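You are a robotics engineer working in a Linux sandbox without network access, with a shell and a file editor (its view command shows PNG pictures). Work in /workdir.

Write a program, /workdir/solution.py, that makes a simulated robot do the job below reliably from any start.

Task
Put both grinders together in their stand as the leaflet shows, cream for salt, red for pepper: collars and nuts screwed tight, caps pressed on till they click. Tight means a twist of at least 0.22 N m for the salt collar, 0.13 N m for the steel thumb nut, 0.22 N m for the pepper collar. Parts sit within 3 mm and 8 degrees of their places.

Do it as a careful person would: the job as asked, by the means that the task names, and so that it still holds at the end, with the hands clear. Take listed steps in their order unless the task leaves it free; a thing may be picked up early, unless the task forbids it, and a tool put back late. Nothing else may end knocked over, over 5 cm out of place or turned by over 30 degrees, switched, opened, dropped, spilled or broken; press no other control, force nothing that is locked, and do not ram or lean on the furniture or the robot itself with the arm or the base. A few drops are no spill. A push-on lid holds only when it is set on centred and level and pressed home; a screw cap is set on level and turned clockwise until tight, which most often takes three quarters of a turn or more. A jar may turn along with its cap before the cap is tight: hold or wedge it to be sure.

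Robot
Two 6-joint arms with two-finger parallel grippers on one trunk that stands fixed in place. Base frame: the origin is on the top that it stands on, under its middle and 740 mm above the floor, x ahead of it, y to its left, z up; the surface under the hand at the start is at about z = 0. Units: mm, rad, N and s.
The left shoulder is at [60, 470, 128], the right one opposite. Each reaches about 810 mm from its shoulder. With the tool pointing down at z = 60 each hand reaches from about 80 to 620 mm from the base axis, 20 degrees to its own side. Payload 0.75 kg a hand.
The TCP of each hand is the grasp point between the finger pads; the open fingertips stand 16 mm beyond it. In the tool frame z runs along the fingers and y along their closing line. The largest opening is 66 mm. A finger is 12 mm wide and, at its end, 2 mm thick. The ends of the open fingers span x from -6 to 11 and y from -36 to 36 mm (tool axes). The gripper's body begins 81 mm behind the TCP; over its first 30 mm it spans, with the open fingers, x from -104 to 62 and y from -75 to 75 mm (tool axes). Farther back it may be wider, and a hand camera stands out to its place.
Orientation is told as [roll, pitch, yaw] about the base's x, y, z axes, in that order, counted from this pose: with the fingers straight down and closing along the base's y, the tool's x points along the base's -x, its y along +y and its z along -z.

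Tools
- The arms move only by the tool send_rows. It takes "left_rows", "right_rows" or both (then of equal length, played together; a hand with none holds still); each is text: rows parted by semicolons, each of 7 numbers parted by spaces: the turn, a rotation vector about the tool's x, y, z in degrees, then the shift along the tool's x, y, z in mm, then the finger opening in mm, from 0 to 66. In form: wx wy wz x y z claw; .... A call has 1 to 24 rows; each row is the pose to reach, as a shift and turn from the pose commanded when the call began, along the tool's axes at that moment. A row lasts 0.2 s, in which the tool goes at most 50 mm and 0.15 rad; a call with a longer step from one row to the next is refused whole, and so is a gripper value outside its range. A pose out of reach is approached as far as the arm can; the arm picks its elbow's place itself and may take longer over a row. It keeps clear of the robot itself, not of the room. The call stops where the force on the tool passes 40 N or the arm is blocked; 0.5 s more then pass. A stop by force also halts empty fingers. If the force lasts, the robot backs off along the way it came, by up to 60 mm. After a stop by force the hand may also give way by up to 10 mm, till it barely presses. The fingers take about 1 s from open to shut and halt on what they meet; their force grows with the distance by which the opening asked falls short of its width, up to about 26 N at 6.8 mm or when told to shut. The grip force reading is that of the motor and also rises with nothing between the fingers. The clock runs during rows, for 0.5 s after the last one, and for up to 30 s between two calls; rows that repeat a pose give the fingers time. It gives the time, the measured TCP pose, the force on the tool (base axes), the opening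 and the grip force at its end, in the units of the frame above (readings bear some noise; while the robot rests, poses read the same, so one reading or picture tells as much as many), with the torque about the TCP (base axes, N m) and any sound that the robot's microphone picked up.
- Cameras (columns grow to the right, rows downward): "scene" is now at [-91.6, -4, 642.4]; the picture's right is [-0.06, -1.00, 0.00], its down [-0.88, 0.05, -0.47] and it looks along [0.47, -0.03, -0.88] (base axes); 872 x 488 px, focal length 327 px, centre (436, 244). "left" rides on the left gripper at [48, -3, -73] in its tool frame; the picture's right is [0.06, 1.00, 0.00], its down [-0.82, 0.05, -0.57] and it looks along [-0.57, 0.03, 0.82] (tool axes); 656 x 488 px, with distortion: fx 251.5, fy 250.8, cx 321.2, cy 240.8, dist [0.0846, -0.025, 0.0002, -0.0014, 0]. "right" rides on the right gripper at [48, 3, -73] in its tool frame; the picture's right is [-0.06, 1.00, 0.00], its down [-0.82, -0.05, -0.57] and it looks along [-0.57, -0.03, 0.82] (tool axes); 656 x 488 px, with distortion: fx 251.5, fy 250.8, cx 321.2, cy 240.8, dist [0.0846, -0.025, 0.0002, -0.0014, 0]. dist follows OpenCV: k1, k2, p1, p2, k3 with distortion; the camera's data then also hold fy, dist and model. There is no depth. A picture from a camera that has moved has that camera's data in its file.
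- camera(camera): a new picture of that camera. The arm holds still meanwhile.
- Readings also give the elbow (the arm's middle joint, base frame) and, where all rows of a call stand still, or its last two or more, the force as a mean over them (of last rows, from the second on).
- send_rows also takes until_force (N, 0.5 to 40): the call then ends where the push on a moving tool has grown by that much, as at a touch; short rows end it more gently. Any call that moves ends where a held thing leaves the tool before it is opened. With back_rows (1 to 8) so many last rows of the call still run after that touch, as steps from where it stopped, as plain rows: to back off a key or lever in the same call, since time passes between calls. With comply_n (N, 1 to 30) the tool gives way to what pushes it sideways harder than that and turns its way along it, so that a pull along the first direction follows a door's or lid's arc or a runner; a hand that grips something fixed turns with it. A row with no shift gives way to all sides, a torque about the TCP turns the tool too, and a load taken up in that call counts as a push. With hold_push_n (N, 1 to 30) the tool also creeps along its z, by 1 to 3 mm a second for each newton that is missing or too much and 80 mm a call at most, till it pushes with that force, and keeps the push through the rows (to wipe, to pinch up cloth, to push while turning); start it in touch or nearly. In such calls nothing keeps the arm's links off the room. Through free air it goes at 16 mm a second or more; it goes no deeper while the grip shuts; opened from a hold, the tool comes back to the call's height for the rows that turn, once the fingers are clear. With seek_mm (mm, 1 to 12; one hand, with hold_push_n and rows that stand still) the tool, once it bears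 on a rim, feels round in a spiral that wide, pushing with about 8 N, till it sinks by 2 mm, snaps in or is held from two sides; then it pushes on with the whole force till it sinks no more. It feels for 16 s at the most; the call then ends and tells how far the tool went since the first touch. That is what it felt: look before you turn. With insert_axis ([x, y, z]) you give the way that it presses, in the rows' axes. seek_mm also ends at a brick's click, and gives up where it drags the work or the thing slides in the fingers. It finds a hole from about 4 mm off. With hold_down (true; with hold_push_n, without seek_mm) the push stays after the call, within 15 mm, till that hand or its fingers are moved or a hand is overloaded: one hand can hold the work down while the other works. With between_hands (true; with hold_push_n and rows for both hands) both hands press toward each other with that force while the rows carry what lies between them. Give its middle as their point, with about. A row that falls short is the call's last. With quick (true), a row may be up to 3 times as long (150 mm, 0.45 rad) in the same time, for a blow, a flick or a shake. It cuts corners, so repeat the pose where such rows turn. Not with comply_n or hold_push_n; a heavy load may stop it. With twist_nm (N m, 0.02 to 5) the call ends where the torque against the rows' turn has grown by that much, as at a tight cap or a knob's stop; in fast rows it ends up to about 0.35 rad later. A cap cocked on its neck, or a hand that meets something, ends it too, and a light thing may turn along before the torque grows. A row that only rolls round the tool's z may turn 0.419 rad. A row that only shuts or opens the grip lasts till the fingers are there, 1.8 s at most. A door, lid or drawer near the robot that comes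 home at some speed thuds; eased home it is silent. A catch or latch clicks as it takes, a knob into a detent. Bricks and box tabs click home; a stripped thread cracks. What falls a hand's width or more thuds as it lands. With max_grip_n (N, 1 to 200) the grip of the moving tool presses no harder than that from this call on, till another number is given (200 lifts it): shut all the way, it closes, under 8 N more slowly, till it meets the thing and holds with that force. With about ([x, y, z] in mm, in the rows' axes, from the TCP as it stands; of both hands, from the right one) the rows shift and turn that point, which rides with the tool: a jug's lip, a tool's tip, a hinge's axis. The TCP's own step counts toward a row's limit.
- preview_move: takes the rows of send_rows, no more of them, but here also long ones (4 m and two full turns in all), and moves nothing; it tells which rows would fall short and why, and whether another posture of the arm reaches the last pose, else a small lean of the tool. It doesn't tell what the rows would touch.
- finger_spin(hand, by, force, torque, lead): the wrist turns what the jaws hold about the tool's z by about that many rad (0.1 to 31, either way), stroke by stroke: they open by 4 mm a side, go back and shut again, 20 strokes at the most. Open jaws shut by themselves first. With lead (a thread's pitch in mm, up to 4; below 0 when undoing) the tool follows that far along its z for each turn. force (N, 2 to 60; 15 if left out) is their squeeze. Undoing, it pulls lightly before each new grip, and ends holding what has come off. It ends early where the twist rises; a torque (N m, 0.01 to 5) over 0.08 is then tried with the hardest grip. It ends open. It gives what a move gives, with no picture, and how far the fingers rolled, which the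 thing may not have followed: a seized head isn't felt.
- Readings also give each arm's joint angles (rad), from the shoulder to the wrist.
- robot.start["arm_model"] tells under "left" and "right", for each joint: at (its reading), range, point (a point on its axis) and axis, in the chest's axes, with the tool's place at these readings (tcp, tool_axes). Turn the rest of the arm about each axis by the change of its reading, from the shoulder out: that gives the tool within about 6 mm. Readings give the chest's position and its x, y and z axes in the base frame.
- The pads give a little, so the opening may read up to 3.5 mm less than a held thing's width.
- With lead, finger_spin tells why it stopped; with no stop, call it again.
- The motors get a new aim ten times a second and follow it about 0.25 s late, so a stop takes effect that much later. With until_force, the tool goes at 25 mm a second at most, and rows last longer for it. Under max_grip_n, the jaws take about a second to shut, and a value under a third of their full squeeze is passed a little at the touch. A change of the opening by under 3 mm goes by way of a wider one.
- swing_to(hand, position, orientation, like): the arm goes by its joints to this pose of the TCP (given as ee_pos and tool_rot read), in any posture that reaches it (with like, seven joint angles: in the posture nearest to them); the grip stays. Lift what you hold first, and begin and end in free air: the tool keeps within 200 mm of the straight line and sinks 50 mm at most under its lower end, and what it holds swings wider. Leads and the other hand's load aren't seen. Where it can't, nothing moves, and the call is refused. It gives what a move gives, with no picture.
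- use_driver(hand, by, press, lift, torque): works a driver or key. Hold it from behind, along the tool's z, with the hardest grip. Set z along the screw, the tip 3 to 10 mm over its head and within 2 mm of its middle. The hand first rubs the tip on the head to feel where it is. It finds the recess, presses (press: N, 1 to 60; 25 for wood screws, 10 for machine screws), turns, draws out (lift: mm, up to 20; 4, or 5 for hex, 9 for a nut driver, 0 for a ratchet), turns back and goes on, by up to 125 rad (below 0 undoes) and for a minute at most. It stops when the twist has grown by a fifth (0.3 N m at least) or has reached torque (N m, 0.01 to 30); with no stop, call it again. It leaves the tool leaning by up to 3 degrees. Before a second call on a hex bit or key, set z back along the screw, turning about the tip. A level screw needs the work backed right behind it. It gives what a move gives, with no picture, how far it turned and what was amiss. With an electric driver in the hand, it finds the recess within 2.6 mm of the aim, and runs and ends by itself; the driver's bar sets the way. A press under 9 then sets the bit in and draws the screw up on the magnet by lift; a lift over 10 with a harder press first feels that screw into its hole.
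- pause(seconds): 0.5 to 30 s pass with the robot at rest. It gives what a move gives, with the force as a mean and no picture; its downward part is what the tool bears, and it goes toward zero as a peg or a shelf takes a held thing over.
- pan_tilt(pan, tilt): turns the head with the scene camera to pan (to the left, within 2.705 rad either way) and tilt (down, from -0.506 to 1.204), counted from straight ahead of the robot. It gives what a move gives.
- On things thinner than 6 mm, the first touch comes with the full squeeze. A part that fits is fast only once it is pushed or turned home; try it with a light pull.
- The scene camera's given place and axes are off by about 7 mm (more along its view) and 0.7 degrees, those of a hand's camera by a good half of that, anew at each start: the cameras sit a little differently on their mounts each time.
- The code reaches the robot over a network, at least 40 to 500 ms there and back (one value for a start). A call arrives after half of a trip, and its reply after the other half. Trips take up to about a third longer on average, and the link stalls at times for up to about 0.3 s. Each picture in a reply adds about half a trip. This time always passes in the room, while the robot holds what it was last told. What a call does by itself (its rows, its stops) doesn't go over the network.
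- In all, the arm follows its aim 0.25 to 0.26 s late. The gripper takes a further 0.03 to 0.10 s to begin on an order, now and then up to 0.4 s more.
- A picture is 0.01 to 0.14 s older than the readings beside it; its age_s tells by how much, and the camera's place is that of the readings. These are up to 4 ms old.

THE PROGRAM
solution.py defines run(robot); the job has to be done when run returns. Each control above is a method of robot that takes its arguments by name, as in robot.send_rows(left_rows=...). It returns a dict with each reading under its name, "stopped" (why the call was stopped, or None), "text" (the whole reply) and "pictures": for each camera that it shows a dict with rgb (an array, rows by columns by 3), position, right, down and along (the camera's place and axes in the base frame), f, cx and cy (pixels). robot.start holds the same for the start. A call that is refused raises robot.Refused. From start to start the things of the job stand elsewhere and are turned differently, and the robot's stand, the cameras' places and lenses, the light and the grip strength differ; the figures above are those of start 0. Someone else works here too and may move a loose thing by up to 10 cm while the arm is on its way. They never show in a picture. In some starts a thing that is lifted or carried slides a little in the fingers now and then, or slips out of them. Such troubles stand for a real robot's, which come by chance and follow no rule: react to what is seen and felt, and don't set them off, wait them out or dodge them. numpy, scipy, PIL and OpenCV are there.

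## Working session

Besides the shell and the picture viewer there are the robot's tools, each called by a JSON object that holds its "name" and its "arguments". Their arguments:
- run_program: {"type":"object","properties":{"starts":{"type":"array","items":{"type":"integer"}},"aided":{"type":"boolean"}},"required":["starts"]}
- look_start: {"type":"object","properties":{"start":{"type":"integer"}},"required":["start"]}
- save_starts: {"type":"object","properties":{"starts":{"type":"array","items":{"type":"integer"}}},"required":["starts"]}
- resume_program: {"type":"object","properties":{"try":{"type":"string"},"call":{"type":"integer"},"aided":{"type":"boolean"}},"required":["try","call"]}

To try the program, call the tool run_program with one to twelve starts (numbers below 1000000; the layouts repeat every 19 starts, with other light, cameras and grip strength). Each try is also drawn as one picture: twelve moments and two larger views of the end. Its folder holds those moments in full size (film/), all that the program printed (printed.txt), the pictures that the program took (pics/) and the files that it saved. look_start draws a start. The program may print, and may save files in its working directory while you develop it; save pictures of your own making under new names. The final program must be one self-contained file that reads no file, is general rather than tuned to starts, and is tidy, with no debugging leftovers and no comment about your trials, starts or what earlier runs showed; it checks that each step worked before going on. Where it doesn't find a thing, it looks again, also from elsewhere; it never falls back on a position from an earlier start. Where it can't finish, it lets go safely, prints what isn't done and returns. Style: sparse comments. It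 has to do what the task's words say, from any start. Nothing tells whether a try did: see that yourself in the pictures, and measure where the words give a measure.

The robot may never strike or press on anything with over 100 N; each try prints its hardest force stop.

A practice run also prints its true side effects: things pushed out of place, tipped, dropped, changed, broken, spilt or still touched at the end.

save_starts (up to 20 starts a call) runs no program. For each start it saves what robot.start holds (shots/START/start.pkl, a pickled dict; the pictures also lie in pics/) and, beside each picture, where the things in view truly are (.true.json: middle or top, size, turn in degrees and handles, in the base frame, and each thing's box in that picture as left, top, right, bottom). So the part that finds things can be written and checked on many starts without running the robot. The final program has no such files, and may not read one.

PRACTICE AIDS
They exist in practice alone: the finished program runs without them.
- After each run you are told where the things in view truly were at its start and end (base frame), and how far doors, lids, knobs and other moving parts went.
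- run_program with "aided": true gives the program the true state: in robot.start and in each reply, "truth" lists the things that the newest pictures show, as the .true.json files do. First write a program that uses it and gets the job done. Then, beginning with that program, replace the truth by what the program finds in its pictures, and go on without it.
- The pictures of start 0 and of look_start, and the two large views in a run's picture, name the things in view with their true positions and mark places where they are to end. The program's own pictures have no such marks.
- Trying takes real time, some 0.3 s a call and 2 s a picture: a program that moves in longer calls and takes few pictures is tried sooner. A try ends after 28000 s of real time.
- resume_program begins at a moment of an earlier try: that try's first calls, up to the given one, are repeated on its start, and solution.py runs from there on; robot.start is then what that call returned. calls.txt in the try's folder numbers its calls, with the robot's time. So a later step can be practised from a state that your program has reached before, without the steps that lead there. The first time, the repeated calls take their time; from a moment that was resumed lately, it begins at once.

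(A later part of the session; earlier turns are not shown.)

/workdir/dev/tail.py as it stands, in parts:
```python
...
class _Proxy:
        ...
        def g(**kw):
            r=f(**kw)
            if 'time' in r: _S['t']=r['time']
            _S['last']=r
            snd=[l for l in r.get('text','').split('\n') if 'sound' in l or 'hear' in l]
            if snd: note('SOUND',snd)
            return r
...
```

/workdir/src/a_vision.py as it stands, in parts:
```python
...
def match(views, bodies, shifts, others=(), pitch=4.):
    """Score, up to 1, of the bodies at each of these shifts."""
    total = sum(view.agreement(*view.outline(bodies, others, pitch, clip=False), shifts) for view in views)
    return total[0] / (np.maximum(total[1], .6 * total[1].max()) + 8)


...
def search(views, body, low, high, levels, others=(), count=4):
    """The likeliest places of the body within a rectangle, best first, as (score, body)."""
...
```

```bash
cd /workdir; cat src/a_vision.py
```

```text
"""Assembles the salt and the pepper grinder in their stand, in the leaflet's order.

Every part is a body of revolution, so it is found and measured by fitting its outline to the
hand cameras' pictures. The same fits calibrate the arms, whose readings are some degrees off.
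Units: mm, rad, N. Poses are 4 x 4 matrices in the base frame.
"""
import re

import cv2
import numpy as np
from scipy.optimize import linear_sum_assignment
from scipy.spatial.transform import Rotation

cv2.setNumThreads(1)
X, Y, Z = np.eye(3)
DOWN = np.diag([-1., 1, -1])
norm = np.linalg.norm

# Edge circles (radius, height) and solid tubes (inner radius, outer radius, bottom, top).
SHAPES = {
    'plate': ([], [(0, 85, 0, 12)]),
    'well': ([(32.9, 12), (32.8, 29.5), (26.9, 28), (26.9, 12.3)], [(27, 32.8, 12, 29.5)]),
    'jar': ([(26, .8), (26, 59.5), (16.8, 77.8)], [(0, 26, 0, 59.5), (0, 16.8, 59.5, 78)]),
    'seal': ([(24.4, 3.5), (18.1, 3.3)], [(18.1, 24.4, 0, 3.5)]),
    'collar': ([(25.3, 0), (25.4, 16.2), (20.5, 20.5), (16.3, 20.3), (2.7, 58)],
               [(0, 25.35, 0, 16.2), (16.3, 20.5, 16.2, 20.4), (0, 2.85, 16.2, 60)]),
    'spring': ([(5.6, 1), (5.6, 9), (4.1, 9.5)], [(4.1, 5.7, 0, 9.6)]),
    'ring': ([(14.9, 0), (15, 12.6), (9.1, 12.2)], [(9.1, 15, 0, 12.6)]),
    'cone': ([(8.6, 13.4), (3.8, 13.2)], [(3.8, 8.6, 7, 13.4)]),
    'head': ([(25.35, 0), (24.7, 30.4), (16.3, 34), (14.2, 34), (3.2, 29.8)],
             [(3.2, 25.35, 0, 30), (14.2, 16.3, 30, 34)]),
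    'washer': ([(8.9, .2), (8.9, 3.8), (3.7, .2), (3.7, 3.8)], [(3.7, 8.9, 0, 3.9)]),
    'nut': ([(10.5, .5), (10.4, 10.1), (3.15, 10.2)], [(3.15, 10.3, 0, 10.2)]),
    'cap': ([(20.4, 0), (20.5, 19.7)], [(0, 20.5, 0, 19.7), (0, 18.7, 19.7, 22.3)]),
}
# Hues as log(red / green), log(blue / green), and how far they may stray.
HUES = {'cream': (.08, -.17, .3), 'red': (1., -.15, .5), 'orange': (.8, -.8, .45), 'grey': (.02, 0, .3),
        'wood': (.42, -.4, .33), 'salt': (.2, -.07, .3), 'pepper': (.08, -.1, .35)}

# Given place and axes of each hand's camera in its tool frame.
MOUNTS = {'left': ([48, -3, -73], [[.058, -.8167, -.5742], [.9983, .0475, .0334], [0, -.5751, .8181]]),
          'right': ([48, 3, -72.3], [[-.0608, -.8166, -.574], [.9981, -.0498, -.0349], [0, -.575, .8181]])}
# Corners of a finger in the tool frame, y counted from half the opening; the first two are its tip.
FINGER = np.array([[8.16, .23, 17.52], [-1.79, -.14, 16.47], [-24.4, 6.24, -44.53], [-26, 8, -56], [0, 60, -70],
                   [28, 60, -42], [28, 22, -42], [17.95, 24.97, -34.6]])
TIP = 17.


def turn(vector):
    return cv2.Rodrigues(np.asarray(vector, float))[0]


def turn_of(R):
    return Rotation.from_matrix(R).as_rotvec()


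def onto(a, b):
    """The shortest turn from one direction to another."""
    normal = np.cross(a, b)
    return turn(normal * np.arctan2(norm(normal), a @ b) / max(norm(normal), 1e-9))


def pose(position=(0, 0, 0), R=np.eye(3)):
    T = np.eye(4)
    T[:3, :3], T[:3, 3] = R, position
    return T


def inverse(T):
    return pose(-T[:3, :3].T @ T[:3, 3], T[:3, :3].T)


def apply(T, points):
    return points @ T[:3, :3].T + T[:3, 3]


def gap(T, origin):
    """Shift and turn, in base axes, that lead from origin to T."""
    return np.r_[T[:3, 3] - origin[:3, 3], turn_of(T[:3, :3] @ origin[:3, :3].T)]


def moved(T, step):
    return pose(T[:3, 3] + step[:3], turn(step[3:]) @ T[:3, :3])


def shifted(T, shift):
    return pose(T[:3, 3] + shift, T[:3, :3])


def grid(*axes):
    return np.stack(np.meshgrid(*axes, indexing='ij'), -1).reshape(-1, len(axes)).astype(float)


def span(reach, step):
    n = int(round(reach / step))
    return np.arange(-n, n + 1) * step


class Body:
    """A part: the middle of its foot and its axis."""

    def __init__(self, kind, hue, at=(0, 0, 0), axis=Z):
        self.kind, self.hue, self.at, self.axis = kind, hue, np.array(at, float), np.array(axis, float)
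        self.circles, self.tubes = SHAPES[kind]
        self.radius = max(tube[1] for tube in self.tubes)
        self.height = max(tube[3] for tube in self.tubes)

    def copy(self, at=None, axis=None):
        return Body(self.kind, self.hue, self.at if at is None else at, self.axis if axis is None else axis)

    def carried(self, T):
        return self.copy(apply(T, self.at), T[:3, :3] @ self.axis)

    def point(self, height):
        return self.at + height * self.axis

    def spokes(self, angles):
        u = np.cross(self.axis, X if abs(self.axis[0]) < .9 else Y)
        u /= norm(u)
        return np.outer(np.cos(angles), u) + np.outer(np.sin(angles), np.cross(self.axis, u))


def hidden(points, eye, bodies):
    """Which points a body screens from the eye."""
    out = np.zeros(len(points), bool)
    rays = eye - points
    for body in bodies:
        rel = points - body.at
        z, dz = rel @ body.axis, rays @ body.axis
        dz = np.where(abs(dz) < 1e-6, 1e-6, dz)
        r, dr = rel - np.outer(z, body.axis), rays - np.outer(dz, body.axis)
        a, b, c = (dr * dr).sum(1) + 1e-9, (r * dr).sum(1), (r * r).sum(1)
        for inner, outer, bottom, top in body.tubes:
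            ta, tb = (bottom + .4 - z) / dz, (top - .4 - z) / dz
            t0, t1 = np.maximum(np.minimum(ta, tb), 0), np.minimum(np.maximum(ta, tb), 1)
            near, first, last = ((a * t + 2 * b) * t + c for t in (np.clip(-b / a, t0, t1), t0, t1))
            out |= (t1 > t0) & (near < (outer - .4) ** 2) & (np.maximum(first, last) > (inner and inner + .4) ** 2)
    return out


class View:
    """A picture with the pose of its camera."""

    def __init__(self, picture):
        self.given = pose(picture['position'],
                          Rotation.from_matrix(np.c_[picture['right'], picture['down'], picture['along']]).as_matrix())
        self.T = self.given
        self.focal = np.array([picture['f'], picture.get('fy', picture['f'])])
        self.centre = np.array([picture['cx'], picture['cy']])
        self.lens = picture.get('dist', np.zeros(5))[:4]
        self.image = cv2.GaussianBlur(picture['rgb'], (0, 0), .6)
        self.mask = np.ones(self.image.shape[:2], np.uint8)
        self.mask[5:-5, 5:-5] = 0
        soft = cv2.GaussianBlur(picture['rgb'].astype(np.float32), (0, 0), 1.1)
        gx, gy = cv2.Sobel(soft, -1, 1, 0, scale=1 / 8), cv2.Sobel(soft, -1, 0, 1, scale=1 / 8)
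        xx, yy, xy = (gx * gx).sum(2), (gy * gy).sum(2), (gx * gy).sum(2)
        self.grain = max(float(np.sqrt(np.median(xx + yy))), .6)
        # Direction of the edges as a doubled angle, its length saturating with contrast.
        self.flow = (np.dstack([xx - yy, 2 * xy]) / (xx + yy + (4 * self.grain) ** 2)[..., None] * 127 + 128).astype(np.uint8)

    @property
    def eye(self):
        return self.T[:3, 3]

    def pixels(self, local):
        z = np.maximum(local[..., 2], 1)
        x, y = local[..., 0] / z, local[..., 1] / z
        k1, k2, p1, p2 = self.lens
        rr = np.minimum(x * x + y * y, 2.8)
        bulge = 1 + rr * (k1 + rr * k2)
        return np.stack([x * bulge + 2 * p1 * x * y + p2 * (rr + 2 * x * x),
                         y * bulge + 2 * p2 * x * y + p1 * (rr + 2 * y * y)], -1) * self.focal + self.centre

    def project(self, points):
        return self.pixels((points - self.eye) @ self.T[:3, :3])

    def shows(self, uv):
        uv = np.clip(uv, 0, np.array(self.mask.shape[::-1]) - 1).astype(int)
        return self.mask[uv[..., 1], uv[..., 0]] == 0

    def sample(self, uv, image=None):
        """Values at a two-dimensional array of pixels."""
        image = self.image if image is None else image
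        return cv2.remap(image, uv.astype(np.float32), None, cv2.INTER_LINEAR, borderMode=cv2.BORDER_REPLICATE).astype(np.float32)

    def mask_fingers(self, mount, opening):
        cover = np.zeros_like(self.mask)
        for side in (-1, 1):
            corners = (FINGER + Y * opening / 2) * [1, side, 1]
            rim = np.concatenate([np.linspace(a, b, 8) for a, b in zip(corners, np.roll(corners, -1, 0))])
            cv2.fillPoly(cover, [self.pixels(apply(inverse(mount), rim)).round().astype(np.int32)], 1)
        self.mask |= cv2.dilate(cover, np.ones((7, 7), np.uint8))
        self.mask[380:] = 1

    def outline(self, bodies, others=(), pitch=3., clip=True):
        """Visible edge points of the bodies and the edges' directions there."""
        points, tangents = [], []
        for body in bodies:
            sight = self.eye - body.point(body.height / 2)
            density = self.focal[0] / norm(sight) / pitch
            for radius, height in body.circles:
                n = int(np.clip(2 * np.pi * radius * density, 8, 240 / pitch))
                spokes = body.spokes(np.arange(n) * 2 * np.pi / n)
                points.append(body.point(height) + radius * spokes)
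                tangents.append(np.cross(body.axis, spokes))
            aside = sight - (sight @ body.axis) * body.axis
            far = norm(aside)
            for _, radius, bottom, top in body.tubes:
                n = min(int((top - bottom - 2) * density * far / norm(sight)), 20)
                if far > 1.3 * radius and n > 1:
                    for side in (-1, 1):
                        spoke = turn(body.axis * side * np.arccos(radius / far)) @ aside / far
                        points.append(body.at + radius * spoke + np.outer(np.linspace(bottom + 1, top - 1, n), body.axis))
                        tangents.append(np.tile(body.axis, (n, 1)))
        points, tangents = np.concatenate(points), np.concatenate(tangents)
        keep = ~hidden(points, self.eye, [*bodies, *others])
        if clip:
            keep &= self.shows(self.project(points))
        return points[keep], tangents[keep]

    def normals(self, points, tangents):
        uv = self.project(points)
        along = self.project(points + .05 * tangents) - uv
        along /= norm(along, axis=1)[:, None] + 1e-9
        return uv, along, along[:, ::-1] * [1, -1]

    def agreement(self, points, tangents, shifts):
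        """For each shift of the points: how well the picture's edges follow them, and how many show."""
        if not len(points):
            return np.zeros((2, len(shifts)))
        nx, ny = self.normals(points, tangents)[2].T
        R = self.T[:3, :3]
        uv = self.pixels(((points - self.eye) @ R).astype(np.float32) + (shifts @ R).astype(np.float32)[:, None])
        flow, seen = (self.sample(uv, self.flow) - 127.5) / 127, self.shows(uv)
        return np.array([((flow[..., 0] * (nx * nx - ny * ny) + flow[..., 1] * 2 * nx * ny) * seen).sum(1), seen.sum(1)])

    def edges(self, points, tangents, reach):
        """Pixels from each point to the edge beside it, that edge's weight, and pixels per mm."""
        uv, along, across = self.normals(points, tangents)
        steps = np.arange(-reach - 1.5, reach + 1.6, .5)
        line = uv[:, None] + steps[:, None] * across[:, None]
        profile = sum(self.sample(line + k * along[:, None]) for k in (-1.2, 0, 1.2)) / 3
        slope, steps = norm(profile[:, 4:] - profile[:, :-4], axis=2) / 2, steps[2:-2]
        peaks = (slope[:, 1:-1] >= slope[:, :-2]) & (slope[:, 1:-1] > slope[:, 2:])
        k = np.argmax(peaks * np.sqrt(slope[:, 1:-1]) * np.exp(-(steps[1:-1] / reach) ** 2), 1) + 1
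        a, b, c = (slope[np.arange(len(k)), k + i] for i in (-1, 0, 1))
        offset = steps[k] + np.clip(.25 * (a - c) / np.minimum(a - 2 * b + c, -1e-6), -.5, .5)
        rate = np.stack([((self.project(points + .05 * e) - uv) * across).sum(1) / .05 for e in (X, Y, Z)], 1)
        return offset, np.clip(b / self.grain / 6 - .2, 0, 1) * peaks.any(1), rate

    def colour(self, body):
        """Median colour of the body's widest upper face, or None where it is out of sight."""
        inner, outer, _, top = max(body.tubes, key=lambda tube: tube[1])
        inner = max([inner] + [tube[1] for tube in body.tubes if tube[3] > top and tube[1] < outer - 3])
        spokes = body.spokes(np.arange(24) * np.pi / 12)
        uv = self.project(body.point(top) + (inner + outer) / 2 * spokes)
        uv = uv[self.shows(uv)]
        return np.median(self.sample(uv[None])[0], 0) + 4 if len(uv) > 3 else None


def off_colour(views, body):
    """0 where the body shows its own hue, growing with the difference."""
    colours = [c for c in (view.colour(body) for view in views) if c is not None]
    if not colours:
        return 1.
    r, g, b = np.median(colours, 0)
    red, blue, slack = HUES[body.hue]
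    return max(np.hypot(np.log(r / g) - red, np.log(b / g) - blue) / slack - 1, 0)


def match(views, bodies, shifts, others=(), pitch=4.):
    """Score, up to 1, of the bodies at each of these shifts."""
    total = sum(view.agreement(*view.outline(bodies, others, pitch, clip=False), shifts) for view in views)
    return total[0] / (np.maximum(total[1], .6 * total[1].max()) + 8)


def fit(views, bodies, spread, lean=1e-4, others=(), reaches=(3, 2, 2, 1.5, 1.5), start=np.zeros(3)):
    """Moves the bodies as one onto the pictures' edges, starting from the shift `start`.

    spread (mm, three values or a covariance) and lean (rad) tell how far they may be off.
    Returns the new bodies, the share of their outline that was found, and the information on the shift.
    """
    prior = np.eye(6) / lean ** 2
    prior[:3, :3] = np.linalg.inv(spread) if np.ndim(spread) == 2 else np.diag(1. / np.square(spread))
    pivot = bodies[0].point(bodies[0].height / 2)
    state, found, H = np.r_[start, 0, 0, 0.], 0., np.zeros((6, 6))

    def placed():
        T = moved(pose(pivot), state) @ pose(-pivot)
        return [body.carried(T) for body in bodies]

    for reach in reaches:
        rows = []
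        for view in views:
            points, tangents = view.outline(placed(), others)
            if len(points):
                offset, weight, rate = view.edges(points, tangents, reach)
                rows.append(np.c_[offset, weight, rate, np.cross(points - pivot - state[:3], rate)])
        if not rows:
            return bodies, 0., H[:3, :3]
        rows = np.concatenate(rows)
        offset, weight, A, step = rows[:, 0], rows[:, 1], rows[:, 2:], np.zeros(6)
        for _ in range(3):
            w = weight / (1 + ((offset - A @ step) / (reach / 3)) ** 2)
            H = A.T @ (A * w[:, None])
            step = np.linalg.solve(H + prior, A.T @ (w * offset) - prior @ state)
        state = state + step
        found = (weight * np.exp(-.5 * ((offset - A @ step) / .7) ** 2)).sum() / (len(rows) + 6)
    return placed(), found, H[:3, :3]


def sight(views, body, reach, depth=0., others=()):
    """Looks for the body within reach of where it is thought to be; returns it, its score and information."""
    step = float(np.clip(reach / 10, 1, 2))
    shifts = grid(span(reach, step), span(reach, step), [-depth, 0, depth] if depth > 3 else [0])
    start = shifts[np.argmax(match(views, [body], shifts, others))]
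    (body,), score, information = fit(views, [body], (reach, reach, max(depth, .2)), others=others, start=start)
    return body, score - off_colour(views, body), information


def search(views, body, low, high, levels, others=(), count=4):
    """The likeliest places of the body within a rectangle, best first, as (score, body)."""
    step = 1.5 if body.radius < 12 else 2.5
    shifts = grid(span(21, step), span(21, step), [0])
    peaks = []
    for at in grid(*(np.arange(a + 20, b + 20, 42) for a, b in zip(low, high)), levels):
        near = [view for view in views if view.shows(view.project(at + grid([-20, 20], [-20, 20], [0]))).any()]
        if near:
            scores = match(near, [body.copy(at)], shifts, pitch=5)
            peak = body.copy(at + shifts[scores.argmax()])
            if all(norm((peak.at - other.at)[:2]) > .8 * (body.radius + other.radius) for other in others):
                peaks.append((scores.max() - off_colour(near, peak), peak))
    found = []
    for _, peak in sorted(peaks, key=lambda item: -item[0]):
        if all(norm((peak.at - other.at)[:2]) > body.radius for _, other in found):
            (peak,), score, _ = fit(views, [peak], (3, 3, 8), others=others)
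            found.append((score - off_colour(views, peak), peak))
            if len(found) == count:
                break
    return sorted(found, key=lambda item: -item[0])


def find_mount(view, mount, opening):
    """The camera's true pose in the tool frame, from the edges of the fingers in its picture."""
    points, tangents, dark = [], [], []
    for side in (-1, 1):
        corners = (FINGER + Y * opening / 2) * [1, side, 1]
        for a, b, shares in ((0, 1, np.linspace(.2, .8, 8)), (1, 2, np.linspace(.05, .9, 30)), (0, 7, np.linspace(.05, .85, 20))):
            edge = corners[b] - corners[a]
            points += [corners[a] + share * edge for share in shares]
            tangents += [edge / norm(edge)] * len(shares)
            dark += [side if b == 7 else -side] * len(shares)
    points, tangents = np.array(points), np.array(tangents)
    view.T = mount
    light, across = np.log(view.image.sum(2, dtype=np.float32) + 30), 1.5 * view.normals(points, tangents)[2]
    shifts = grid(span(9, .75), span(9, .75), span(10.5, .75))
    uv = view.project(points - shifts[:, None])
    contrast = (view.sample(uv + across, light) - view.sample(uv - across, light)) * dark
    state = np.r_[shifts[np.clip(contrast, -.3, .3).mean(1).argmax()], 0, 0, 0]
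    prior = np.diag([1 / 3 ** 2] * 3 + [1 / .004 ** 2] * 3)
    for reach in (3, 2, 2, 1.5, 1.5):
        view.T = moved(mount, state)
        offset, weight, rate = view.edges(points, tangents, reach)
        A = -np.c_[rate, np.cross(points - view.eye, rate)]
        w = 4 * weight / (1 + (4 * offset / reach) ** 2)
        state = state + np.linalg.solve(A.T @ (A * w[:, None]) + prior, A.T @ (w * offset) - prior @ state)
    return moved(mount, state), np.mean((abs(offset) < .8) & (weight > .3))


def identify(views, bodies, low, high, levels, others=(), least=.3):
    """Searches for several bodies at once, so that each place goes to the one that fits it best."""
    places, table = [], {}
    for i, body in enumerate(bodies):
        for score, found in search(views, body, low, high, levels, others):
            j = next((j for j, place in enumerate(places) if norm((place.at - found.at)[:2]) < .8 * (place.radius + found.radius)), len(places))
            if j == len(places):
                places.append(found)
            if score > table.get((i, j), (least,))[0]:
                table[i, j] = score, found
    gains = np.zeros((len(bodies), len(places)))
    for key, (score, _) in table.items():
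        gains[key] = score - least
    chosen = dict(zip(*linear_sum_assignment(gains, maximize=True)))
    return [table.get((i, chosen.get(i)), (0, None)) for i in range(len(bodies))]
```

```bash
cd /workdir; grep -v -E "preview" runs/020_start15/notes.txt | awk '$1>=84 && $1<=100' | cut -c1-200; awk '$1>=88 && $1<=98' runs/020_start15/trace.txt | awk '{print $1,$2,$3,$4,$5,$NF}'; echo; grep -h -B3 -A3 "slipped" runs/0*/notes.txt | grep -v preview | cut -c1-170 | head -90
```

```text
86 CK survey
88   go [-0.5  0.1 -0.7 -0.0  0.0  0.0] dq [ 0.6 -0.7  3.1  0.5 -2.7  0.5] F [-0.4 -0.3  1.6] 6
88 pick salt jar [243.5 319.8   4.0] [ 2.5  3.0 -0.1] 0.41 yaw -0.00 lean 0.00
89   go [ 0.3 -0.1 -0.2  0.3  0.2 -0.2] dq [ 1.5  5.3 -4.6 -3.0  5.4  0.1] F [-0.8 -0.2  1.4] 4
90   go [ 0.4  0.2  0.1  0.0 -0.2 -0.2] dq [-1.1 -0.9  0.6 -0.5 -1.9 -0.9] F [-0.8  0.5  1.2] 1
92 gripped 50.20 miss [0.4 0.2 0.1] seen [-2.9  0.9 -0.0] in hand [ 1.9  0.0 60.6] 0.29
95 STOP stopped in row 11 (left hand): the held thing left the tool; the commanded pose is now the F [ 1.6 -1.9  0.1] T [-3.0  2.0  0.0]
95 MISHAP the jar slipped out of the fingers
98   go [-0.1 -0.1 -1.3 -0.1 -0.1 -0.2] dq [ 0.3 -1.0  5.6 -0.1 -7.2 -3.7] F [ 0.1 -0.6 -1.6] 5
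99   go [ 0.3 -1.0  0.8 -0.3 -0.1 -0.1] dq [ 0.3 -1.3 -1.2  1.2 -4.1 -1.2] F [ 0.5 -2.1 -1.1] 5
89.40 left send 4 0 65.90000
90.20 left send 1 0 65.90000
91.90 left send 1 0 50.20000
94.90 left send 14 1 0.00000
95.80 left swing 0 0 0.00000
97.50 left send 5 0 54.30000

1158   bear [ 0.9 -2.2  7.7] for 8 [206.6  17.4 136.6]
1159   bear [ 0.3 -2.1  8.0] for 8 [206.6  17.5 136.6]
1162 STOP stopped in row 10 (left hand): the held thing left the tool; the commanded pose is now the F [-0.1  1.4 -0.1] T [-7.0  1.0  2.0]
1162 MISHAP the nut slipped out of the fingers
1164   go [-0.4  0.5 -2.6  0.3  0.0 -0.1] dq [ 0.8  2.6  4.5 -1.6 -1.5 -0.7] F [-0.4 -0.8 -1.0] 3
1165   go [-0.9  0.3 -0.4 -0.1 -0.1  0.1] dq [-0.2 -4.5  8.6  3.6 -7.2  1.3] F [-1.1  2.0 -0.2] 2
1165 measure salt nut [  0.3   0.4 119.1] ax[0.3 0.4] 0.54 group 0.45 [-0.8  1.6 -1.6] seat 118
--
90   go [ 0.4  0.2  0.1  0.0 -0.2 -0.2] dq [-1.1 -0.9  0.6 -0.5 -1.9 -0.9] F [-0.8  0.5  1.2] 1
92 gripped 50.20 miss [0.4 0.2 0.1] seen [-2.9  0.9 -0.0] in hand [ 1.9  0.0 60.6] 0.29
95 STOP stopped in row 11 (left hand): the held thing left the tool; the commanded pose is now the F [ 1.6 -1.9  0.1] T [-3.0  2.0  0.0]
95 MISHAP the jar slipped out of the fingers
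98   go [-0.1 -0.1 -1.3 -0.1 -0.1 -0.2] dq [ 0.3 -1.0  5.6 -0.1 -7.2 -3.7] F [ 0.1 -0.6 -1.6] 5
99   go [ 0.3 -1.0  0.8 -0.3 -0.1 -0.1] dq [ 0.3 -1.3 -1.2  1.2 -4.1 -1.2] F [ 0.5 -2.1 -1.1] 5
101   go [ 0.4  0.7  0.9 -0.2 -0.1 -0.2] dq [-1.4 -4.5  3.4  0.5 -2.4 -4.3] F [-1.0  2.6 -0.8] 5
```

View /workdir/runs/020_start15/film.png

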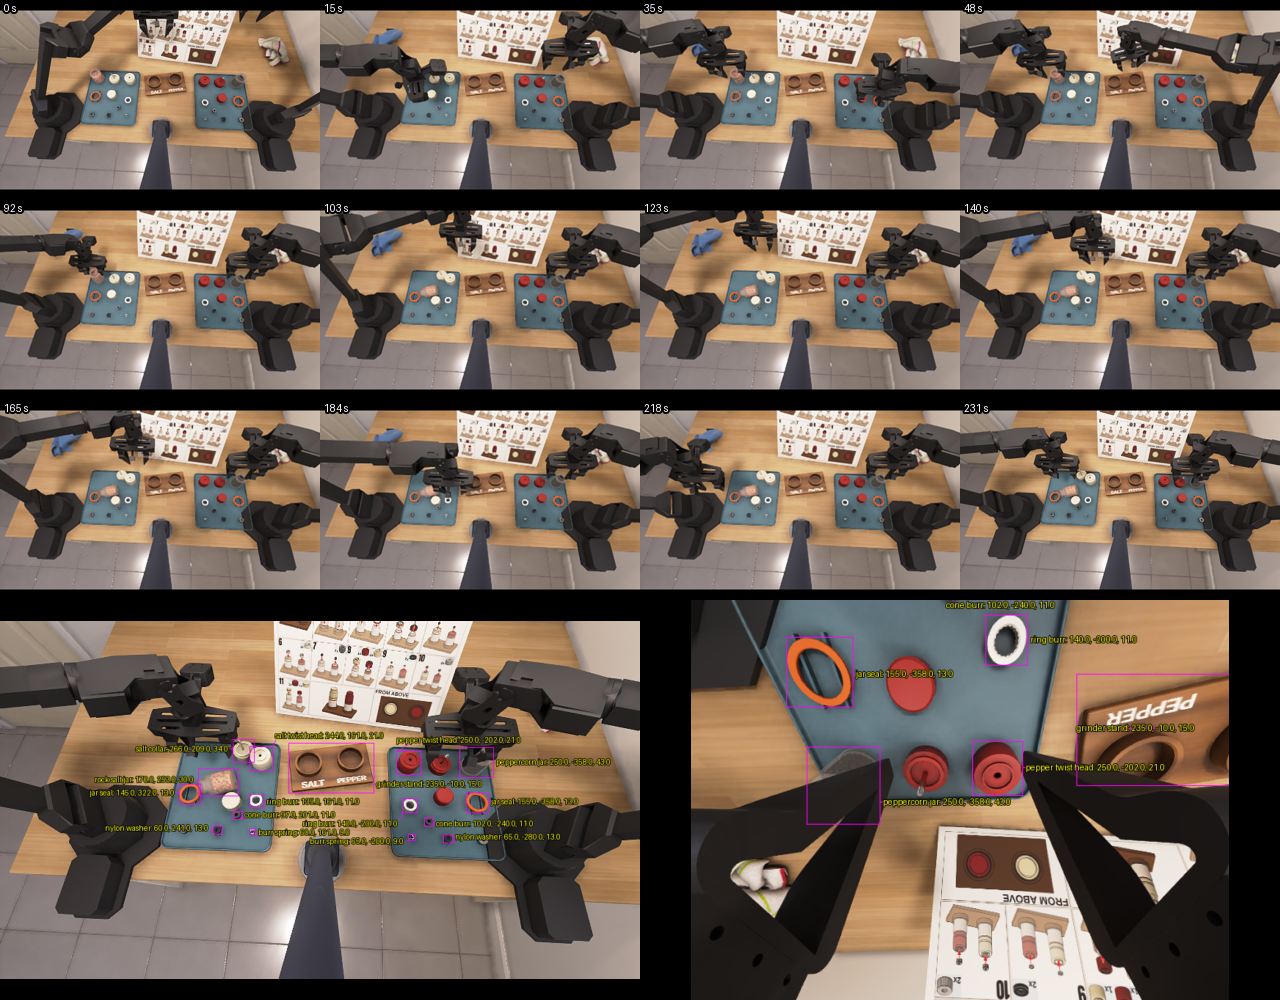

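```bash
cd /workdir; ls runs | tr '\n' ' '; echo; grep -l "left the tool" runs/*/notes.txt runs/*/printed.txt 2>/dev/null; grep -H -B4 -A2 "left the tool" runs/00*/notes.txt runs/01*/notes.txt runs/00*/printed.txt runs/01*/printed.txt 2>/dev/null | cut -c1-220 | head -80
```

```text
002_start1 003_start2 004_start9 005_start1 005_start17 005_start9 006_start9 007_start1 007_start17 007_start9 008_start12 008_start2 008_start5 008_start9 009_start5 010_start5 011_start5 012_start5 013_start5 014_start5 015_start5 016_start1 016_start12 016_start17 016_start2 016_start5 016_start9 017_start0 017_start1 017_start10 017_start11 017_start12 017_start17 017_start2 017_start3 017_start4 017_start6 017_start7 017_start8 018_start0 019_start0 020_start13 020_start14 020_start15 020_start16 020_start18 020_start19 020_start20 020_start21 020_start22 020_start23 020_start24 020_start25 
runs/007_start1/notes.txt
runs/008_start2/notes.txt
runs/020_start14/notes.txt
runs/020_start15/notes.txt
runs/007_start1/notes.txt-107 pick salt seal [156.4 314.5  11.0] [ 0.4 -0.1  0.7] 0.89
runs/007_start1/notes.txt-108   go [-0.3  0.3 -1.0  0.1 -0.1  0.2] dq [ 2.1  2.0  2.7 -2.3 -3.9  6.9] F [-0.3 -0.4  0.1] 3 
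runs/007_start1/notes.txt-109   go [ 0.0  0.2 -0.3  0.1 -0.1  0.3] dq [ 0.4  1.1  0.4 -1.8 -0.5  6.0] F [ 0.2 -0.4  1.5] 1 
runs/007_start1/notes.txt-110 gripped 46.50 [ 0.3 -0.6  0.7] in hand [ 1.4 -0.1 15.7] ax[-0.1  0.0] 0.81
runs/007_start1/notes.txt:113   go [-29.4 160.9   9.0   0.3   0.0   0.4] dq [ -74.6 -519.9  682.0   -2.1 -156.7  -65.8] F [ 0.7 -1.3  0.6] 15 stopped in row 9 (left hand): the held thing left the tool; the commanded pose
runs/007_start1/notes.txt-113 inspect 0.00 in hand [ 0.9 -0.2 15.6] ax[-0.5 -0.1] 0.18 target [-3.4  1.0 -0.3] 0.41
runs/007_start1/notes.txt-115   go [ 0.6  4.3  7.7 -0.9 -0.4 -0.2] dq [ -3.4 -30.8  22.7  -1.5  -8.8  -6.9] F [-0.8  2.6 -1.6] 7 
--
runs/008_start2/notes.txt-138 pick salt seal [158.1 317.0  11.0] [0.1 0.2 0.3] 0.76
runs/008_start2/notes.txt-140   go [-0.6  1.4 -0.2 -0.0  0.1  0.1] dq [-3.1 -5.0  4.8  1.6  0.5 -2.1] F [-0.6  0.0  2.0] 3 
runs/008_start2/notes.txt-142   go [-0.2  0.2 -0.3  0.2  0.2 -0.2] dq [-0.2  3.9 -1.6  0.6  2.4 -1.0] F [-0.2 -0.1  0.7] 1 
runs/008_start2/notes.txt-144 gripped 46.40 [-0.0 -0.6  0.1] in hand [ 2.2 -0.1 15.8] 0.76
runs/008_start2/notes.txt:146   go [-81.4 229.3 -19.3  -0.5  -0.2  -0.7] dq [-136.0 -772.4  907.9    1.7 -144.6 -147.5] F [ 0.0 -0.4  1.4] 14 stopped in row 5 (left hand): the held thing left the tool; the commanded pose
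```

```bash
cd /workdir; python3 - <<'E'
import re,glob
import numpy as np
# slides: difference between in-hand after grip and at later inspections
for d in sorted(glob.glob('runs/020_start*')):
    out=[];kind=None
    for l in open(d+'/notes.txt'):
        m=re.match(r'(\d+) pick (\w+) (\w+)',l)
        if m: kind=m.group(2)[0]+m.group(3)
        m=re.search(r'(gripped|inspect \w+) ([\d.]+) .*in hand \[(.*?)\]',l)
        if m:
            v=np.array(m.group(3).split(),float)
            if m.group(1)=='gripped': p=v
            else:
                if abs(v-p).max()>1.4: out.append(f'{l.split()[0]} {kind} {m.group(1)[8:]} {(v-p).round(1)}')
                p=v
    print(d,out)
E
```

```text
runs/020_start13 ['313 pcollar near [-1.2  0.2  1.8]', '656 swasher near [-0.7  0.1  1.4]']
runs/020_start14 ['716 snut far [ 0.4  0.1 -1.6]', '799 snut far [ 0.6 -0.  -1.4]', '927 snut far [ 0.7 -0.1 -1.7]']
runs/020_start15 []
runs/020_start16 ['93 sjar far [-0.2 -0.1  2.6]', '521 shead far [0.9 0.  3.8]', '583 swasher near [-0.7  0.   1.4]']
runs/020_start18 []
runs/020_start19 ['116 sjar near [0.  0.  1.5]']
runs/020_start20 ['211 scollar near [-0.1 -0.1  1.5]', '492 sring far [-0.1  0.   2.2]', '541 scone far [-0.1 -0.4  1.5]', '602 shead far [0.2 0.  5.5]']
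runs/020_start21 ['179 sseal near [-0.6  0.   1.6]', '221 pseal far [-4.7  0.4 -1.8]']
runs/020_start22 []
runs/020_start23 ['255 pseal near [ 0.7 -0.1  3.4]']
runs/020_start24 []
runs/020_start25 ['164 sseal near [-0.6  0.   1.5]']
```

```bash
cd /workdir; grep -v -E "preview|  go" runs/020_start14/notes.txt | awk '$1>=640 && $1<=800' | cut -c1-170 | grep -v "   foot" | head -90;  grep -v -E "preview|  go" runs/020_start14/notes.txt | awk '$1>=990 && $1<=1035' | cut -c1-170 | grep -v "   foot"
```

```text
641 gripped 15.80 miss [ 0.0 -0.2 -0.7] seen [-0.1 -0.3  0.2] in hand [ 2.8 -0.0 14.9] 0.57
645 inspect far 15.80 in hand [ 2.4  0.1 15.9] ax[ 0.1 -0.1] 0.62 target [0.4 0.4 0.2] 0.55
648 inspect near 15.80 in hand [ 1.8  0.1 17.2] ax[ 0.9 -0.1] 0.57 target [-0.3 -0.3  0.3] 0.54
648    off [ 0.6 -0.4  0.0] 131.35 probe 0
649    off [1.2 0.3 0.0] 129.54 probe 0
650    off [-0.3  0.4  0.0] 129.27 probe 0
651 peck washer [ -0.4   0.4 123.8] rest 119
652 inspect near 15.80 in hand [ 1.8  0.1 17.1] ax[ 1.5 -0.2] 0.59 target [0.0 0.2 0.3] 0.50
652    off [-0.5 -0.2  0.0] 126.05 probe 0
654 peck washer [  0.8  -0.5 123.5] rest 119
655 inspect near 15.80 in hand [ 1.4  0.1 17.9] ax[ 2.2 -0.3] 0.59 target [0.3 0.4 0.4] 0.52
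655    off [-0.1 -0.4  0.0] 126.75 probe 0
657 peck washer [ -0.2   0.1 122.7] rest 119
658 inspect near 15.80 in hand [ 0.9  0.1 18.6] ax[ 2.7 -0.2] 0.55 target [-0.1 -0.1  0.4] 0.51
658    off [-0.8  0.1  0.0] 127.62 probe 0
659    off [0.1 0.2 0.0] 127.37 probe 0
660 peck washer [  1.6  -1.6 122.0] rest 119
661 inspect near 15.80 in hand [ 0.5  0.2 19.4] ax[ 3.3 -0.2] 0.51 target [-0.1  0.1  0.4] 0.53
661    off [ 1.3 -0.7 -0.0] 126.22 probe 0.80
662    off [ 1.3  0.2 -0.0] 125.96 probe 0.80
663    off [ 0.3  1.0 -0.0] 127.09 probe 0.80
666 peck washer [ -1.6  -1.9 121.4] rest 119
667 inspect near 15.80 in hand [ 0.7  0.2 19.4] ax[ 3.2 -0.3] 0.41 target [0.2 0.0 0.4] 0.49
667    off [-2.0 -0.2  0.1] 123.83 probe -0.80
668    off [-0.4  0.4  0.0] 123.83 probe -0.80
670 peck washer [  1.8  -0.4 114.2] rest 119
670    tips 116.59
671    tips 117.99
672    tips 119.47
676 measure salt washer [  0.3   0.1 114.9] ax[-1.7 -0.3] 0.55 group 0.58 [ 0.0  0.0 -1.6] seat 114
680 CK saltwasher
682 pick pepper washer [  64.6 -281.2   11.0] [ 1.3 -4.8  0.0] 0.67 yaw -0.00 lean 0.00
685 gripped 15.80 miss [ 0.6 -0.3  0.2] seen [-0.5 -1.9  0.4] in hand [ 3.8  0.0 14.3] 0.56
689 inspect far 15.80 in hand [ 3.7 -0.0 14.4] ax[-1.1 -0.2] 0.65 target [ 0.4  0.3 -0.0] 0.57
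691 inspect near 15.80 in hand [ 3.4 -0.1 15.3] ax[-0.9 -0.2] 0.57 target [ 0.1 -0.2 -0.1] 0.53
691    off [-0.6  1.2  0.0] 131.76 probe 0
692    off [ 0.2 -0.1  0.0] 131.32 probe 0
694 peck washer [  0.1  -1.1 116.4] rest 119
694    tips 114.78
695    tips 115.38
696    tips 119.58
701 measure pepper washer [  0.2   0.3 115.2] ax[1.4 0.0] 0.72 group 0.59 [-0.8  0.0 -0.8] seat 114
704 CK pepperwasher
708 pick salt nut [ 67.4 323.8   4.0] [0.8 1.3 0.3] 0.67 yaw -1.31 lean 0.00
712 gripped 19.10 miss [ 0.0  0.4 -0.1] seen [0.1 0.0 0.7] in hand [-0.5 -0.0 18.8] 0.57
716 inspect far 19.10 in hand [-0.1  0.1 17.2] ax[0.1 0.8] 0.52 target [-0.4 -0.0  0.2] 0.59
719 inspect near 19.10 in hand [ 0.1 -0.1 17.0] ax[0.7 0.6] 0.67 target [-0.0  0.1  0.3] 0.53
719    off [ 1.4 -0.8  0.0] 132.83 probe 0
720    off [-0.6  2.0  0.0] 129.54 probe 0
721    off [-1.4 -0.5  0.0] 129.52 probe 0
724 peck nut [ -0.1  -0.8 125.4] rest 123.80
724 inspect near 19.10 in hand [ 0.1 -0.0 16.9] ax[1.1 0.5] 0.68 target [-1.4 -0.2 -0.1] 0.46
724    off [ 1.4 -0.3  0.0] 129.09 probe 0
726    off [-0.4  0.6  0.0] 131.25 probe 0
726    off [-0.3 -0.6  0.0] 131.94 probe 0
729 peck nut [  1.4  -4.0 127.7] rest 123.80
730 inspect near 19.10 in hand [ 0.3 -0.1 16.5] ax[1.0 0.4] 0.69 target [ 1.2 -0.1  0.4] 0.43
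730    off [-1.1 -0.8  0.0] 129.69 probe 0
731    off [0.2 1.1 0.0] 129.50 probe 0
732    off [ 1.1 -0.5  0.0] 129.48 probe 0
734 peck nut [ -0.7   1.0 125.7] rest 123.80
735 inspect near 19.10 in hand [ 0.3 -0.0 16.5] ax[1.5 0.5] 0.66 target [0.5 1.0 0.4] 0.48
735    off [-0.9 -1.4  0.0] 129.63 probe 0
736    off [ 1.6 -0.7  0.0] 129.77 probe 0
737    off [ 1.1 -0.4  0.0] 131.48 probe 0
740 peck nut [ -1.3   1.3 125.8] rest 123.80
741 inspect near 19.10 in hand [ 0.4 -0.1 16.1] ax[2.3 0.6] 0.60 target [-1.4  1.3  0.4] 0.50
741    off [ 0.5 -0.1 -0.0] 126.52 probe 0.80
744 peck nut [  0.2  -0.5 125.9] rest 123.80
744 inspect near 19.10 in hand [ 0.3 -0.1 16.1] ax[2.5 0.6] 0.63 target [ 0.1 -0.2  0.4] 0.48
744    off [-1.4 -0.5  0.0] 130.12 probe -0.80
746    off [ 1.2 -0.3  0.0] 131.57 probe -0.80
746    off [ 0.5 -0.2  0.0] 131.97 probe -0.80
749 peck nut [  0.7  -0.5 125.9] rest 123.80
750 inspect near 19.10 in hand [ 0.6 -0.1 15.3] ax[3.0 0.8] 0.56 target [0.2 0.1 0.5] 0.46
750    off [-0.2 -0.3  0.0] 127.18 probe 0
752 peck nut [ -0.2   0.3 126.7] rest 123.80
753 inspect near 19.10 in hand [ 0.5 -0.3 15.4] ax[3.5 1.0] 0.57 target [-0.3  0.6  0.4] 0.46
753    off [ 0.5 -1.1 -0.1] 129.23 probe 1.30
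754    off [ 1.2 -0.9 -0.1] 129.93 probe 1.30
755    off [ 0.2 -0.2 -0.1] 131.04 probe 1.30
757 peck nut [ -0.6  -0.3 126.4] rest 123.80
758 inspect near 19.10 in hand [ 0.6 -0.3 15.1] ax[3.9 1.0] 0.61 target [-0.0  0.2  0.3] 0.44
758    off [-3.0  1.0  0.1] 132.47 probe -1.30
759    off [-0.4 -0.9  0.1] 132.14 probe -1.30
760    off [ 0.4 -0.3  0.1] 132.33 probe -1.30
761 peck nut [  2.2  -0.6 129.6] rest 123.80
762 inspect near 19.10 in hand [ 0.5 -0.2 15.3] ax[3.9 0.8] 0.64 target [-1.0  0.4  0.3] 0.50
762    off [ 2.0 -0.4  0.0] 130.02 probe 0
763    off [1.9 0.3 0.0] 129.56 probe 0
990 set down [243.4 158.9   5.4] [243.3 158.5   4.0]
995 pick salt nut [243.4 158.9   4.0] [ 0.2 -0.6 -0.2] 0.75 yaw -0.00 lean 0.00
999 gripped 19.10 miss [ 0.5 -0.2 -0.8] seen [-0.0 -1.8  0.0] in hand [-1.7  0.0 18.6] 0.61
1003 inspect far 19.10 in hand [-1.3 -0.0 17.5] ax[ 0.7 -0.2] 0.60 target [-0.1 -0.5  0.3] 0.50
1005 inspect near 19.10 in hand [-1.3  0.0 17.4] ax[ 0.7 -0.2] 0.72 target [-0.1  0.2  0.2] 0.47
1005    off [0.1 0.5 0.0] 131.11 probe 0
1008 peck nut [  1.3   0.6 125.4] rest 123.80
1008 inspect near 19.10 in hand [-1.3  0.0 17.4] ax[ 0.9 -0.0] 0.64 target [-1.2  0.5 -0.1] 0.44
1008    off [ 1.5 -0.4  0.0] 127.48 probe 0
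1009    off [ 1.1 -0.4  0.0] 127.79 probe 0
1010    off [ 0.3 -0.6  0.0] 129.99 probe 0
1012 peck nut [ -0.7  -0.5 128.5] rest 123.80
1013 inspect near 19.10 in hand [-1.4 -0.0 17.4] ax[ 1.5 -0.1] 0.65 target [1.7 0.4 0.4] 0.46
1013    off [-2.1 -1.4  0.0] 129.02 probe 0
1014    off [-0.1  2.7  0.0] 129.99 probe 0
1015    off [-1.0  1.7  0.0] 130.18 probe 0
1018 peck nut [  0.1  -0.9 125.4] rest 123.80
1019 inspect near 19.10 in hand [-1.4 -0.0 17.4] ax[2.0 0.1] 0.72 target [-0.6  0.3  0.3] 0.38
1019    off [-0.5 -0.7  0.0] 128.39 probe 0
1020    off [ 0.7 -0.2  0.0] 129.28 probe 0
1021    off [ 0.7 -0.2  0.0] 129.78 probe 0
1023 peck nut [  0.0  -0.8 125.4] rest 123.80
1024 inspect near 19.10 in hand [-1.4 -0.1 17.4] ax[2.2 0.4] 0.71 target [-0.3  0.4  0.2] 0.47
1024    off [ 0.3 -0.5 -0.0] 127.74 probe 0.80
1026 peck nut [  0.1  -0.4 125.1] rest 123.80
1026 CK saltnutdown
1027   bear [ 0.7 -0.9  2.9] for 8 [202.8  23.3 137.7]
1028   bear [-0.1  0.3 11.5] for 8 [202.9  23.0 137.5]
1030 turn 1.44 [  1.8  -0.1 124.8] F [-0.3  1.5 10.1] T [ 11.0 -21.0   2.0] 19.10 False
1035 measure salt nut [  0.1  -0.4 124.2] ax[ 0.5 -0.5] 0.71 group 0.48 [ 0.0 -1.6 -0.8] seat 118
```

```bash
cd /workdir; cat > dev/pk.py <<'E'
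import re,glob,sys
import numpy as np
K=sys.argv[1]
V=lambda s:np.array(s.replace('ax','').split(),float)
for d in sorted(glob.glob('runs/017_start*')+glob.glob('runs/02*_start*')):
    kind=None; P=[]
    for l in open(d+'/notes.txt'):
        m=re.match(r'(\d+) pick (\w+) (\w+)',l)
        if m: kind=m.group(3); who=m.group(2); P=[]
        if kind!=K: continue
        m=re.search(r'(gripped|inspect \w+) ([\d.]+) .*in hand \[(.*?)\]',l)
        if m:
            v=V(m.group(3))
            if m.group(1)=='gripped': g=v; first=None
            elif first is None: first=v
        m=re.search(r'peck \w+ \[(.*?)\]',l)
        if m: f=V(m.group(1)); P.append(f'{f[2]:.1f}/{f[2]+v[2]-g[2]:.1f}')
        m=re.search(r'measure \w+ \w+ \[(.*?)\]',l)
        if (m or 'MISHAP' in l) and P:
            print(d[5:],who[0],'grip',g[[0,2]],'far',first[[0,2]],'last',v[[0,2]],' '.join(P),'=>',V(m.group(1))[2] if m else 'FAIL'); P=[]
E
python3 dev/pk.py nut; echo; python3 dev/pk.py washer
```

```text
017_start0 s grip [ 0.8 19.2] far [ 0.4 19.6] last [ 0.2 19.8] 125.0/126.5 123.7/124.3 => 123.5
017_start1 s grip [ 0.9 19.2] far [ 1.1 18.5] last [ 1.1 18.7] 124.2/123.7 => 124.0
017_start10 p grip [ 1.3 18.3] far [ 1.5 17.6] last [ 1.6 17.8] 125.0/124.5 126.7/126.3 124.1/123.6 => 124.1
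017_start17 s grip [ 1.1 19.2] far [ 1. 19.] last [ 0.8 19.7] 123.0/123.5 => 123.5
017_start4 p grip [-0.1 18.9] far [ 0.3 18.9] last [ 0.6 18.7] 123.4/123.2 => 123.4
017_start7 p grip [ 0.6 18.2] far [ 0.9 17.6] last [ 0.8 17.9] 124.5/124.1 124.8/124.4 124.3/123.9 124.3/123.9 126.8/126.4 124.3/124.1 124.1/123.8 => 123.7
020_start13 s grip [-0.8 19. ] far [-1. 19.] last [-1.  19.1] 123.5/123.6 => 123.5
020_start13 p grip [-1.7 18.2] far [-1.9 18.1] last [-1.8 17.9] 123.7/123.4 => 123.5
020_start14 s grip [-0.5 18.8] far [-0.1 17.2] last [ 0.9 14.9] 125.4/123.6 127.7/125.8 125.7/123.4 125.8/123.5 125.9/123.2 125.9/123.2 126.7/123.2 126.4/123.0 129.6/125.9 126.7/123.2 127.3/122.9 127.4/123.1 126.6/123.0 127.3/123.4 => FAIL
020_start14 s grip [-1.5 17.8] far [-0.9 16.4] last [-0.8 14.8] 125.7/124.3 126.0/124.2 125.8/124.1 125.9/124.2 126.0/124.3 125.8/124.2 125.8/124.2 125.8/124.2 125.7/124.1 126.0/124.1 126.0/124.2 126.1/124.4 128.1/126.4 127.2/124.2 => FAIL
020_start14 s grip [-1.5 18.6] far [-1.4 17.9] last [-1.2 16.9] 128.0/127.2 125.7/124.3 125.4/124.0 125.6/124.2 125.5/124.1 125.4/124.0 125.5/124.1 125.3/123.9 125.4/124.0 125.5/124.1 125.4/124.0 128.4/127.0 128.4/127.0 128.5/126.8 => FAIL
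020_start14 s grip [-1.9 17.6] far [-1.2 15.9] last [-1.2 15.7] 126.0/124.4 126.1/124.5 125.8/124.2 126.2/124.7 128.6/127.1 129.0/127.2 126.2/124.4 126.3/124.6 126.2/124.6 126.2/124.6 126.4/124.8 128.7/127.1 129.2/127.2 129.1/127.2 => FAIL
020_start14 s grip [-1.7 18.6] far [-1.3 17.5] last [-1.4 17.4] 125.4/124.2 128.5/127.3 125.4/124.2 125.4/124.2 125.1/123.9 => 124.2
020_start16 s grip [-2.6 18.2] far [-2.6 17.7] last [-2.7 18.1] 123.7/123.6 => 123.7
020_start18 s grip [-0.7 18.2] far [-0.6 17.8] last [-0.4 17.7] 126.7/126.2 123.7/123.2 => 124.5
020_start19 s grip [-1.2 19.1] far [-1.3 18.9] last [-1.1 18.7] 126.2/126.0 123.7/123.3 => 123.8
020_start19 p grip [ 0.1 17.5] far [ 0.4 17. ] last [ 0.5 17. ] 124.3/123.8 => 123.7
020_start20 s grip [-0.6 18.7] far [-0.8 18.7] last [-0.8 18.6] 123.9/123.8 => 123.9
020_start21 s grip [-0.4 19. ] far [-0.1 18.1] last [ 0.1 18.2] 124.6/123.8 => 124.7
020_start22 s grip [-2.3 17.7] far [-2.  17.2] last [-1.5 16.4] 124.0/122.7 => 124.4
020_start24 s grip [-0.8 17.8] far [-0.6 17.3] last [-0.4 16.9] 123.8/122.9 => 123.8
020_start25 s grip [-0.1 19.4] far [-0.1 19.4] last [-0.2 19.4] 124.0/124.0 => 124.2

017_start0 s grip [ 2.5 16.8] far [ 3.  19.1] last [ 3.2 18.4] 123.5/125.9 123.7/125.3 125.4/126.2 125.3/124.8 126.8/126.3 124.8/125.1 112.1/113.7 => 113.8
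017_start1 s grip [ 0.8 15.2] far [ 1.5 17.5] last [ 1.9 16.8] 113.4/115.0 => 113.5
017_start10 p grip [ 3.3 14.7] far [ 4.8 15.1] last [ 4.4 12.9] 127.6/125.3 119.2/116.8 118.7/116.3 118.6/116.0 119.1/116.3 118.2/116.0 117.8/115.9 118.0/115.9 118.1/116.2 118.0/116.2 118.7/117.0 118.0/116.2 => FAIL
017_start10 p grip [ 2.  17.6] far [ 2.1 17.4] last [ 2.1 17.5] 126.4/126.2 114.4/114.3 => 114.3
017_start12 s grip [ 0.3 17. ] far [ 0.6 16.8] last [ 0.6 16.9] 113.4/113.3 => 123.9
017_start17 s grip [ 2.8 15. ] far [ 4.1 15.3] last [ 2.9 15.1] 125.4/124.6 114.8/114.9 => 113.9
017_start3 s grip [ 1.4 16.4] far [ 2.9 16.8] last [ 2.1 15.5] 114.7/113.8 => 124.2
017_start4 p grip [ 1.5 16.4] far [ 1.5 16.6] last [ 1.4 16.4] 113.9/113.9 => 117.3
017_start7 p grip [ 2.  15.4] far [ 3.5 15.7] last [ 3.8 12.4] 116.7/114.9 116.5/114.6 116.9/115.0 117.0/115.1 116.8/114.9 117.1/115.1 117.0/115.0 117.1/115.1 117.1/115.1 117.1/115.0 117.6/115.6 118.0/115.0 => FAIL
017_start7 p grip [ 2.3 16.6] far [ 1.9 17.3] last [ 2.5 16.2] 114.0/113.6 => 114.3
017_start8 p grip [ 1.7 15.1] far [ 2.2 14.8] last [ 1.4 13.9] 129.1/126.7 129.8/126.3 129.0/126.4 129.6/124.8 130.5/125.0 127.9/123.6 121.2/115.0 124.0/122.8 116.2/115.0 => 124.5
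020_start13 s grip [ 4.5 14.6] far [ 4.1 15.2] last [ 3.4 16.6] 115.8/117.8 => 114.4
020_start13 p grip [ 2.4 15.4] far [ 2. 16.] last [ 1.9 16. ] 116.8/117.4 => 114.6
020_start14 s grip [ 2.8 14.9] far [ 2.4 15.9] last [ 0.7 19.4] 123.8/126.1 123.5/125.7 122.7/125.7 122.0/125.7 121.4/125.9 114.2/118.7 => 114.9
020_start14 p grip [ 3.8 14.3] far [ 3.7 14.4] last [ 3.4 15.3] 116.4/117.4 => 115.2
020_start16 s grip [ 3.1 16.1] far [ 2.5 16.9] last [ 1.8 18.3] 118.7/120.9 => 114.3
020_start16 p grip [ 3.5 14.5] far [ 3.2 15. ] last [ 3.  15.5] 115.9/116.9 => 114.0
020_start18 s grip [10.3 15.7] far [10.2 15.7] last [10.  16.2] 117.7/118.2 => 113.1
020_start18 p grip [ 3.9 14.5] far [ 3.7 15. ] last [ 3.7 15. ] 116.8/117.3 => 112.9
020_start19 s grip [ 2.6 14.5] far [ 2.8 14.1] last [ 3.1 13.7] 116.6/115.8 => 113.8
020_start19 p grip [ 2.8 13.9] far [ 2.8 13.9] last [ 2.9 13.9] 118.1/118.1 => 113.9
020_start20 s grip [ 2.8 15.2] far [ 2.4 15.6] last [ 1.9 16.5] 126.1/126.5 118.0/119.3 => 113.5
020_start20 p grip [ 3.5 14.3] far [ 3.6 14.4] last [ 3.7 14.4] 118.4/118.5 => 114.8
020_start21 s grip [ 4.1 15.6] far [ 3.5 16.6] last [ 2.6 18.3] 123.0/124.9 116.5/119.2 => 113.0
020_start21 p grip [ 4.3 15.1] far [ 4.3 15.2] last [ 4.2 15.3] 115.9/116.1 => 113.0
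020_start22 s grip [ 1.5 15.8] far [ 1.2 16.1] last [ 1.  16.5] 115.5/116.2 => 113.8
020_start22 p grip [ 3.8 15.2] far [ 3.8 15.3] last [ 3.5 15.7] 126.6/126.7 118.0/118.5 => 113.0
020_start24 s grip [ 1.6 15.2] far [ 1.8 14.7] last [ 1.3 15.5] 118.0/118.3 => 114.0
020_start24 p grip [ 3.  14.5] far [ 3.  14.6] last [ 3.  14.6] 116.6/116.7 => 114.2
020_start25 s grip [ 5.1 15.2] far [ 4.9 15.2] last [ 4.2 16.5] 124.2/124.7 117.6/118.9 => 114.6
020_start25 p grip [ 2.8 15.1] far [ 2.7 14.6] last [ 2.6 14.6] 117.9/117.4 => 114.5
```

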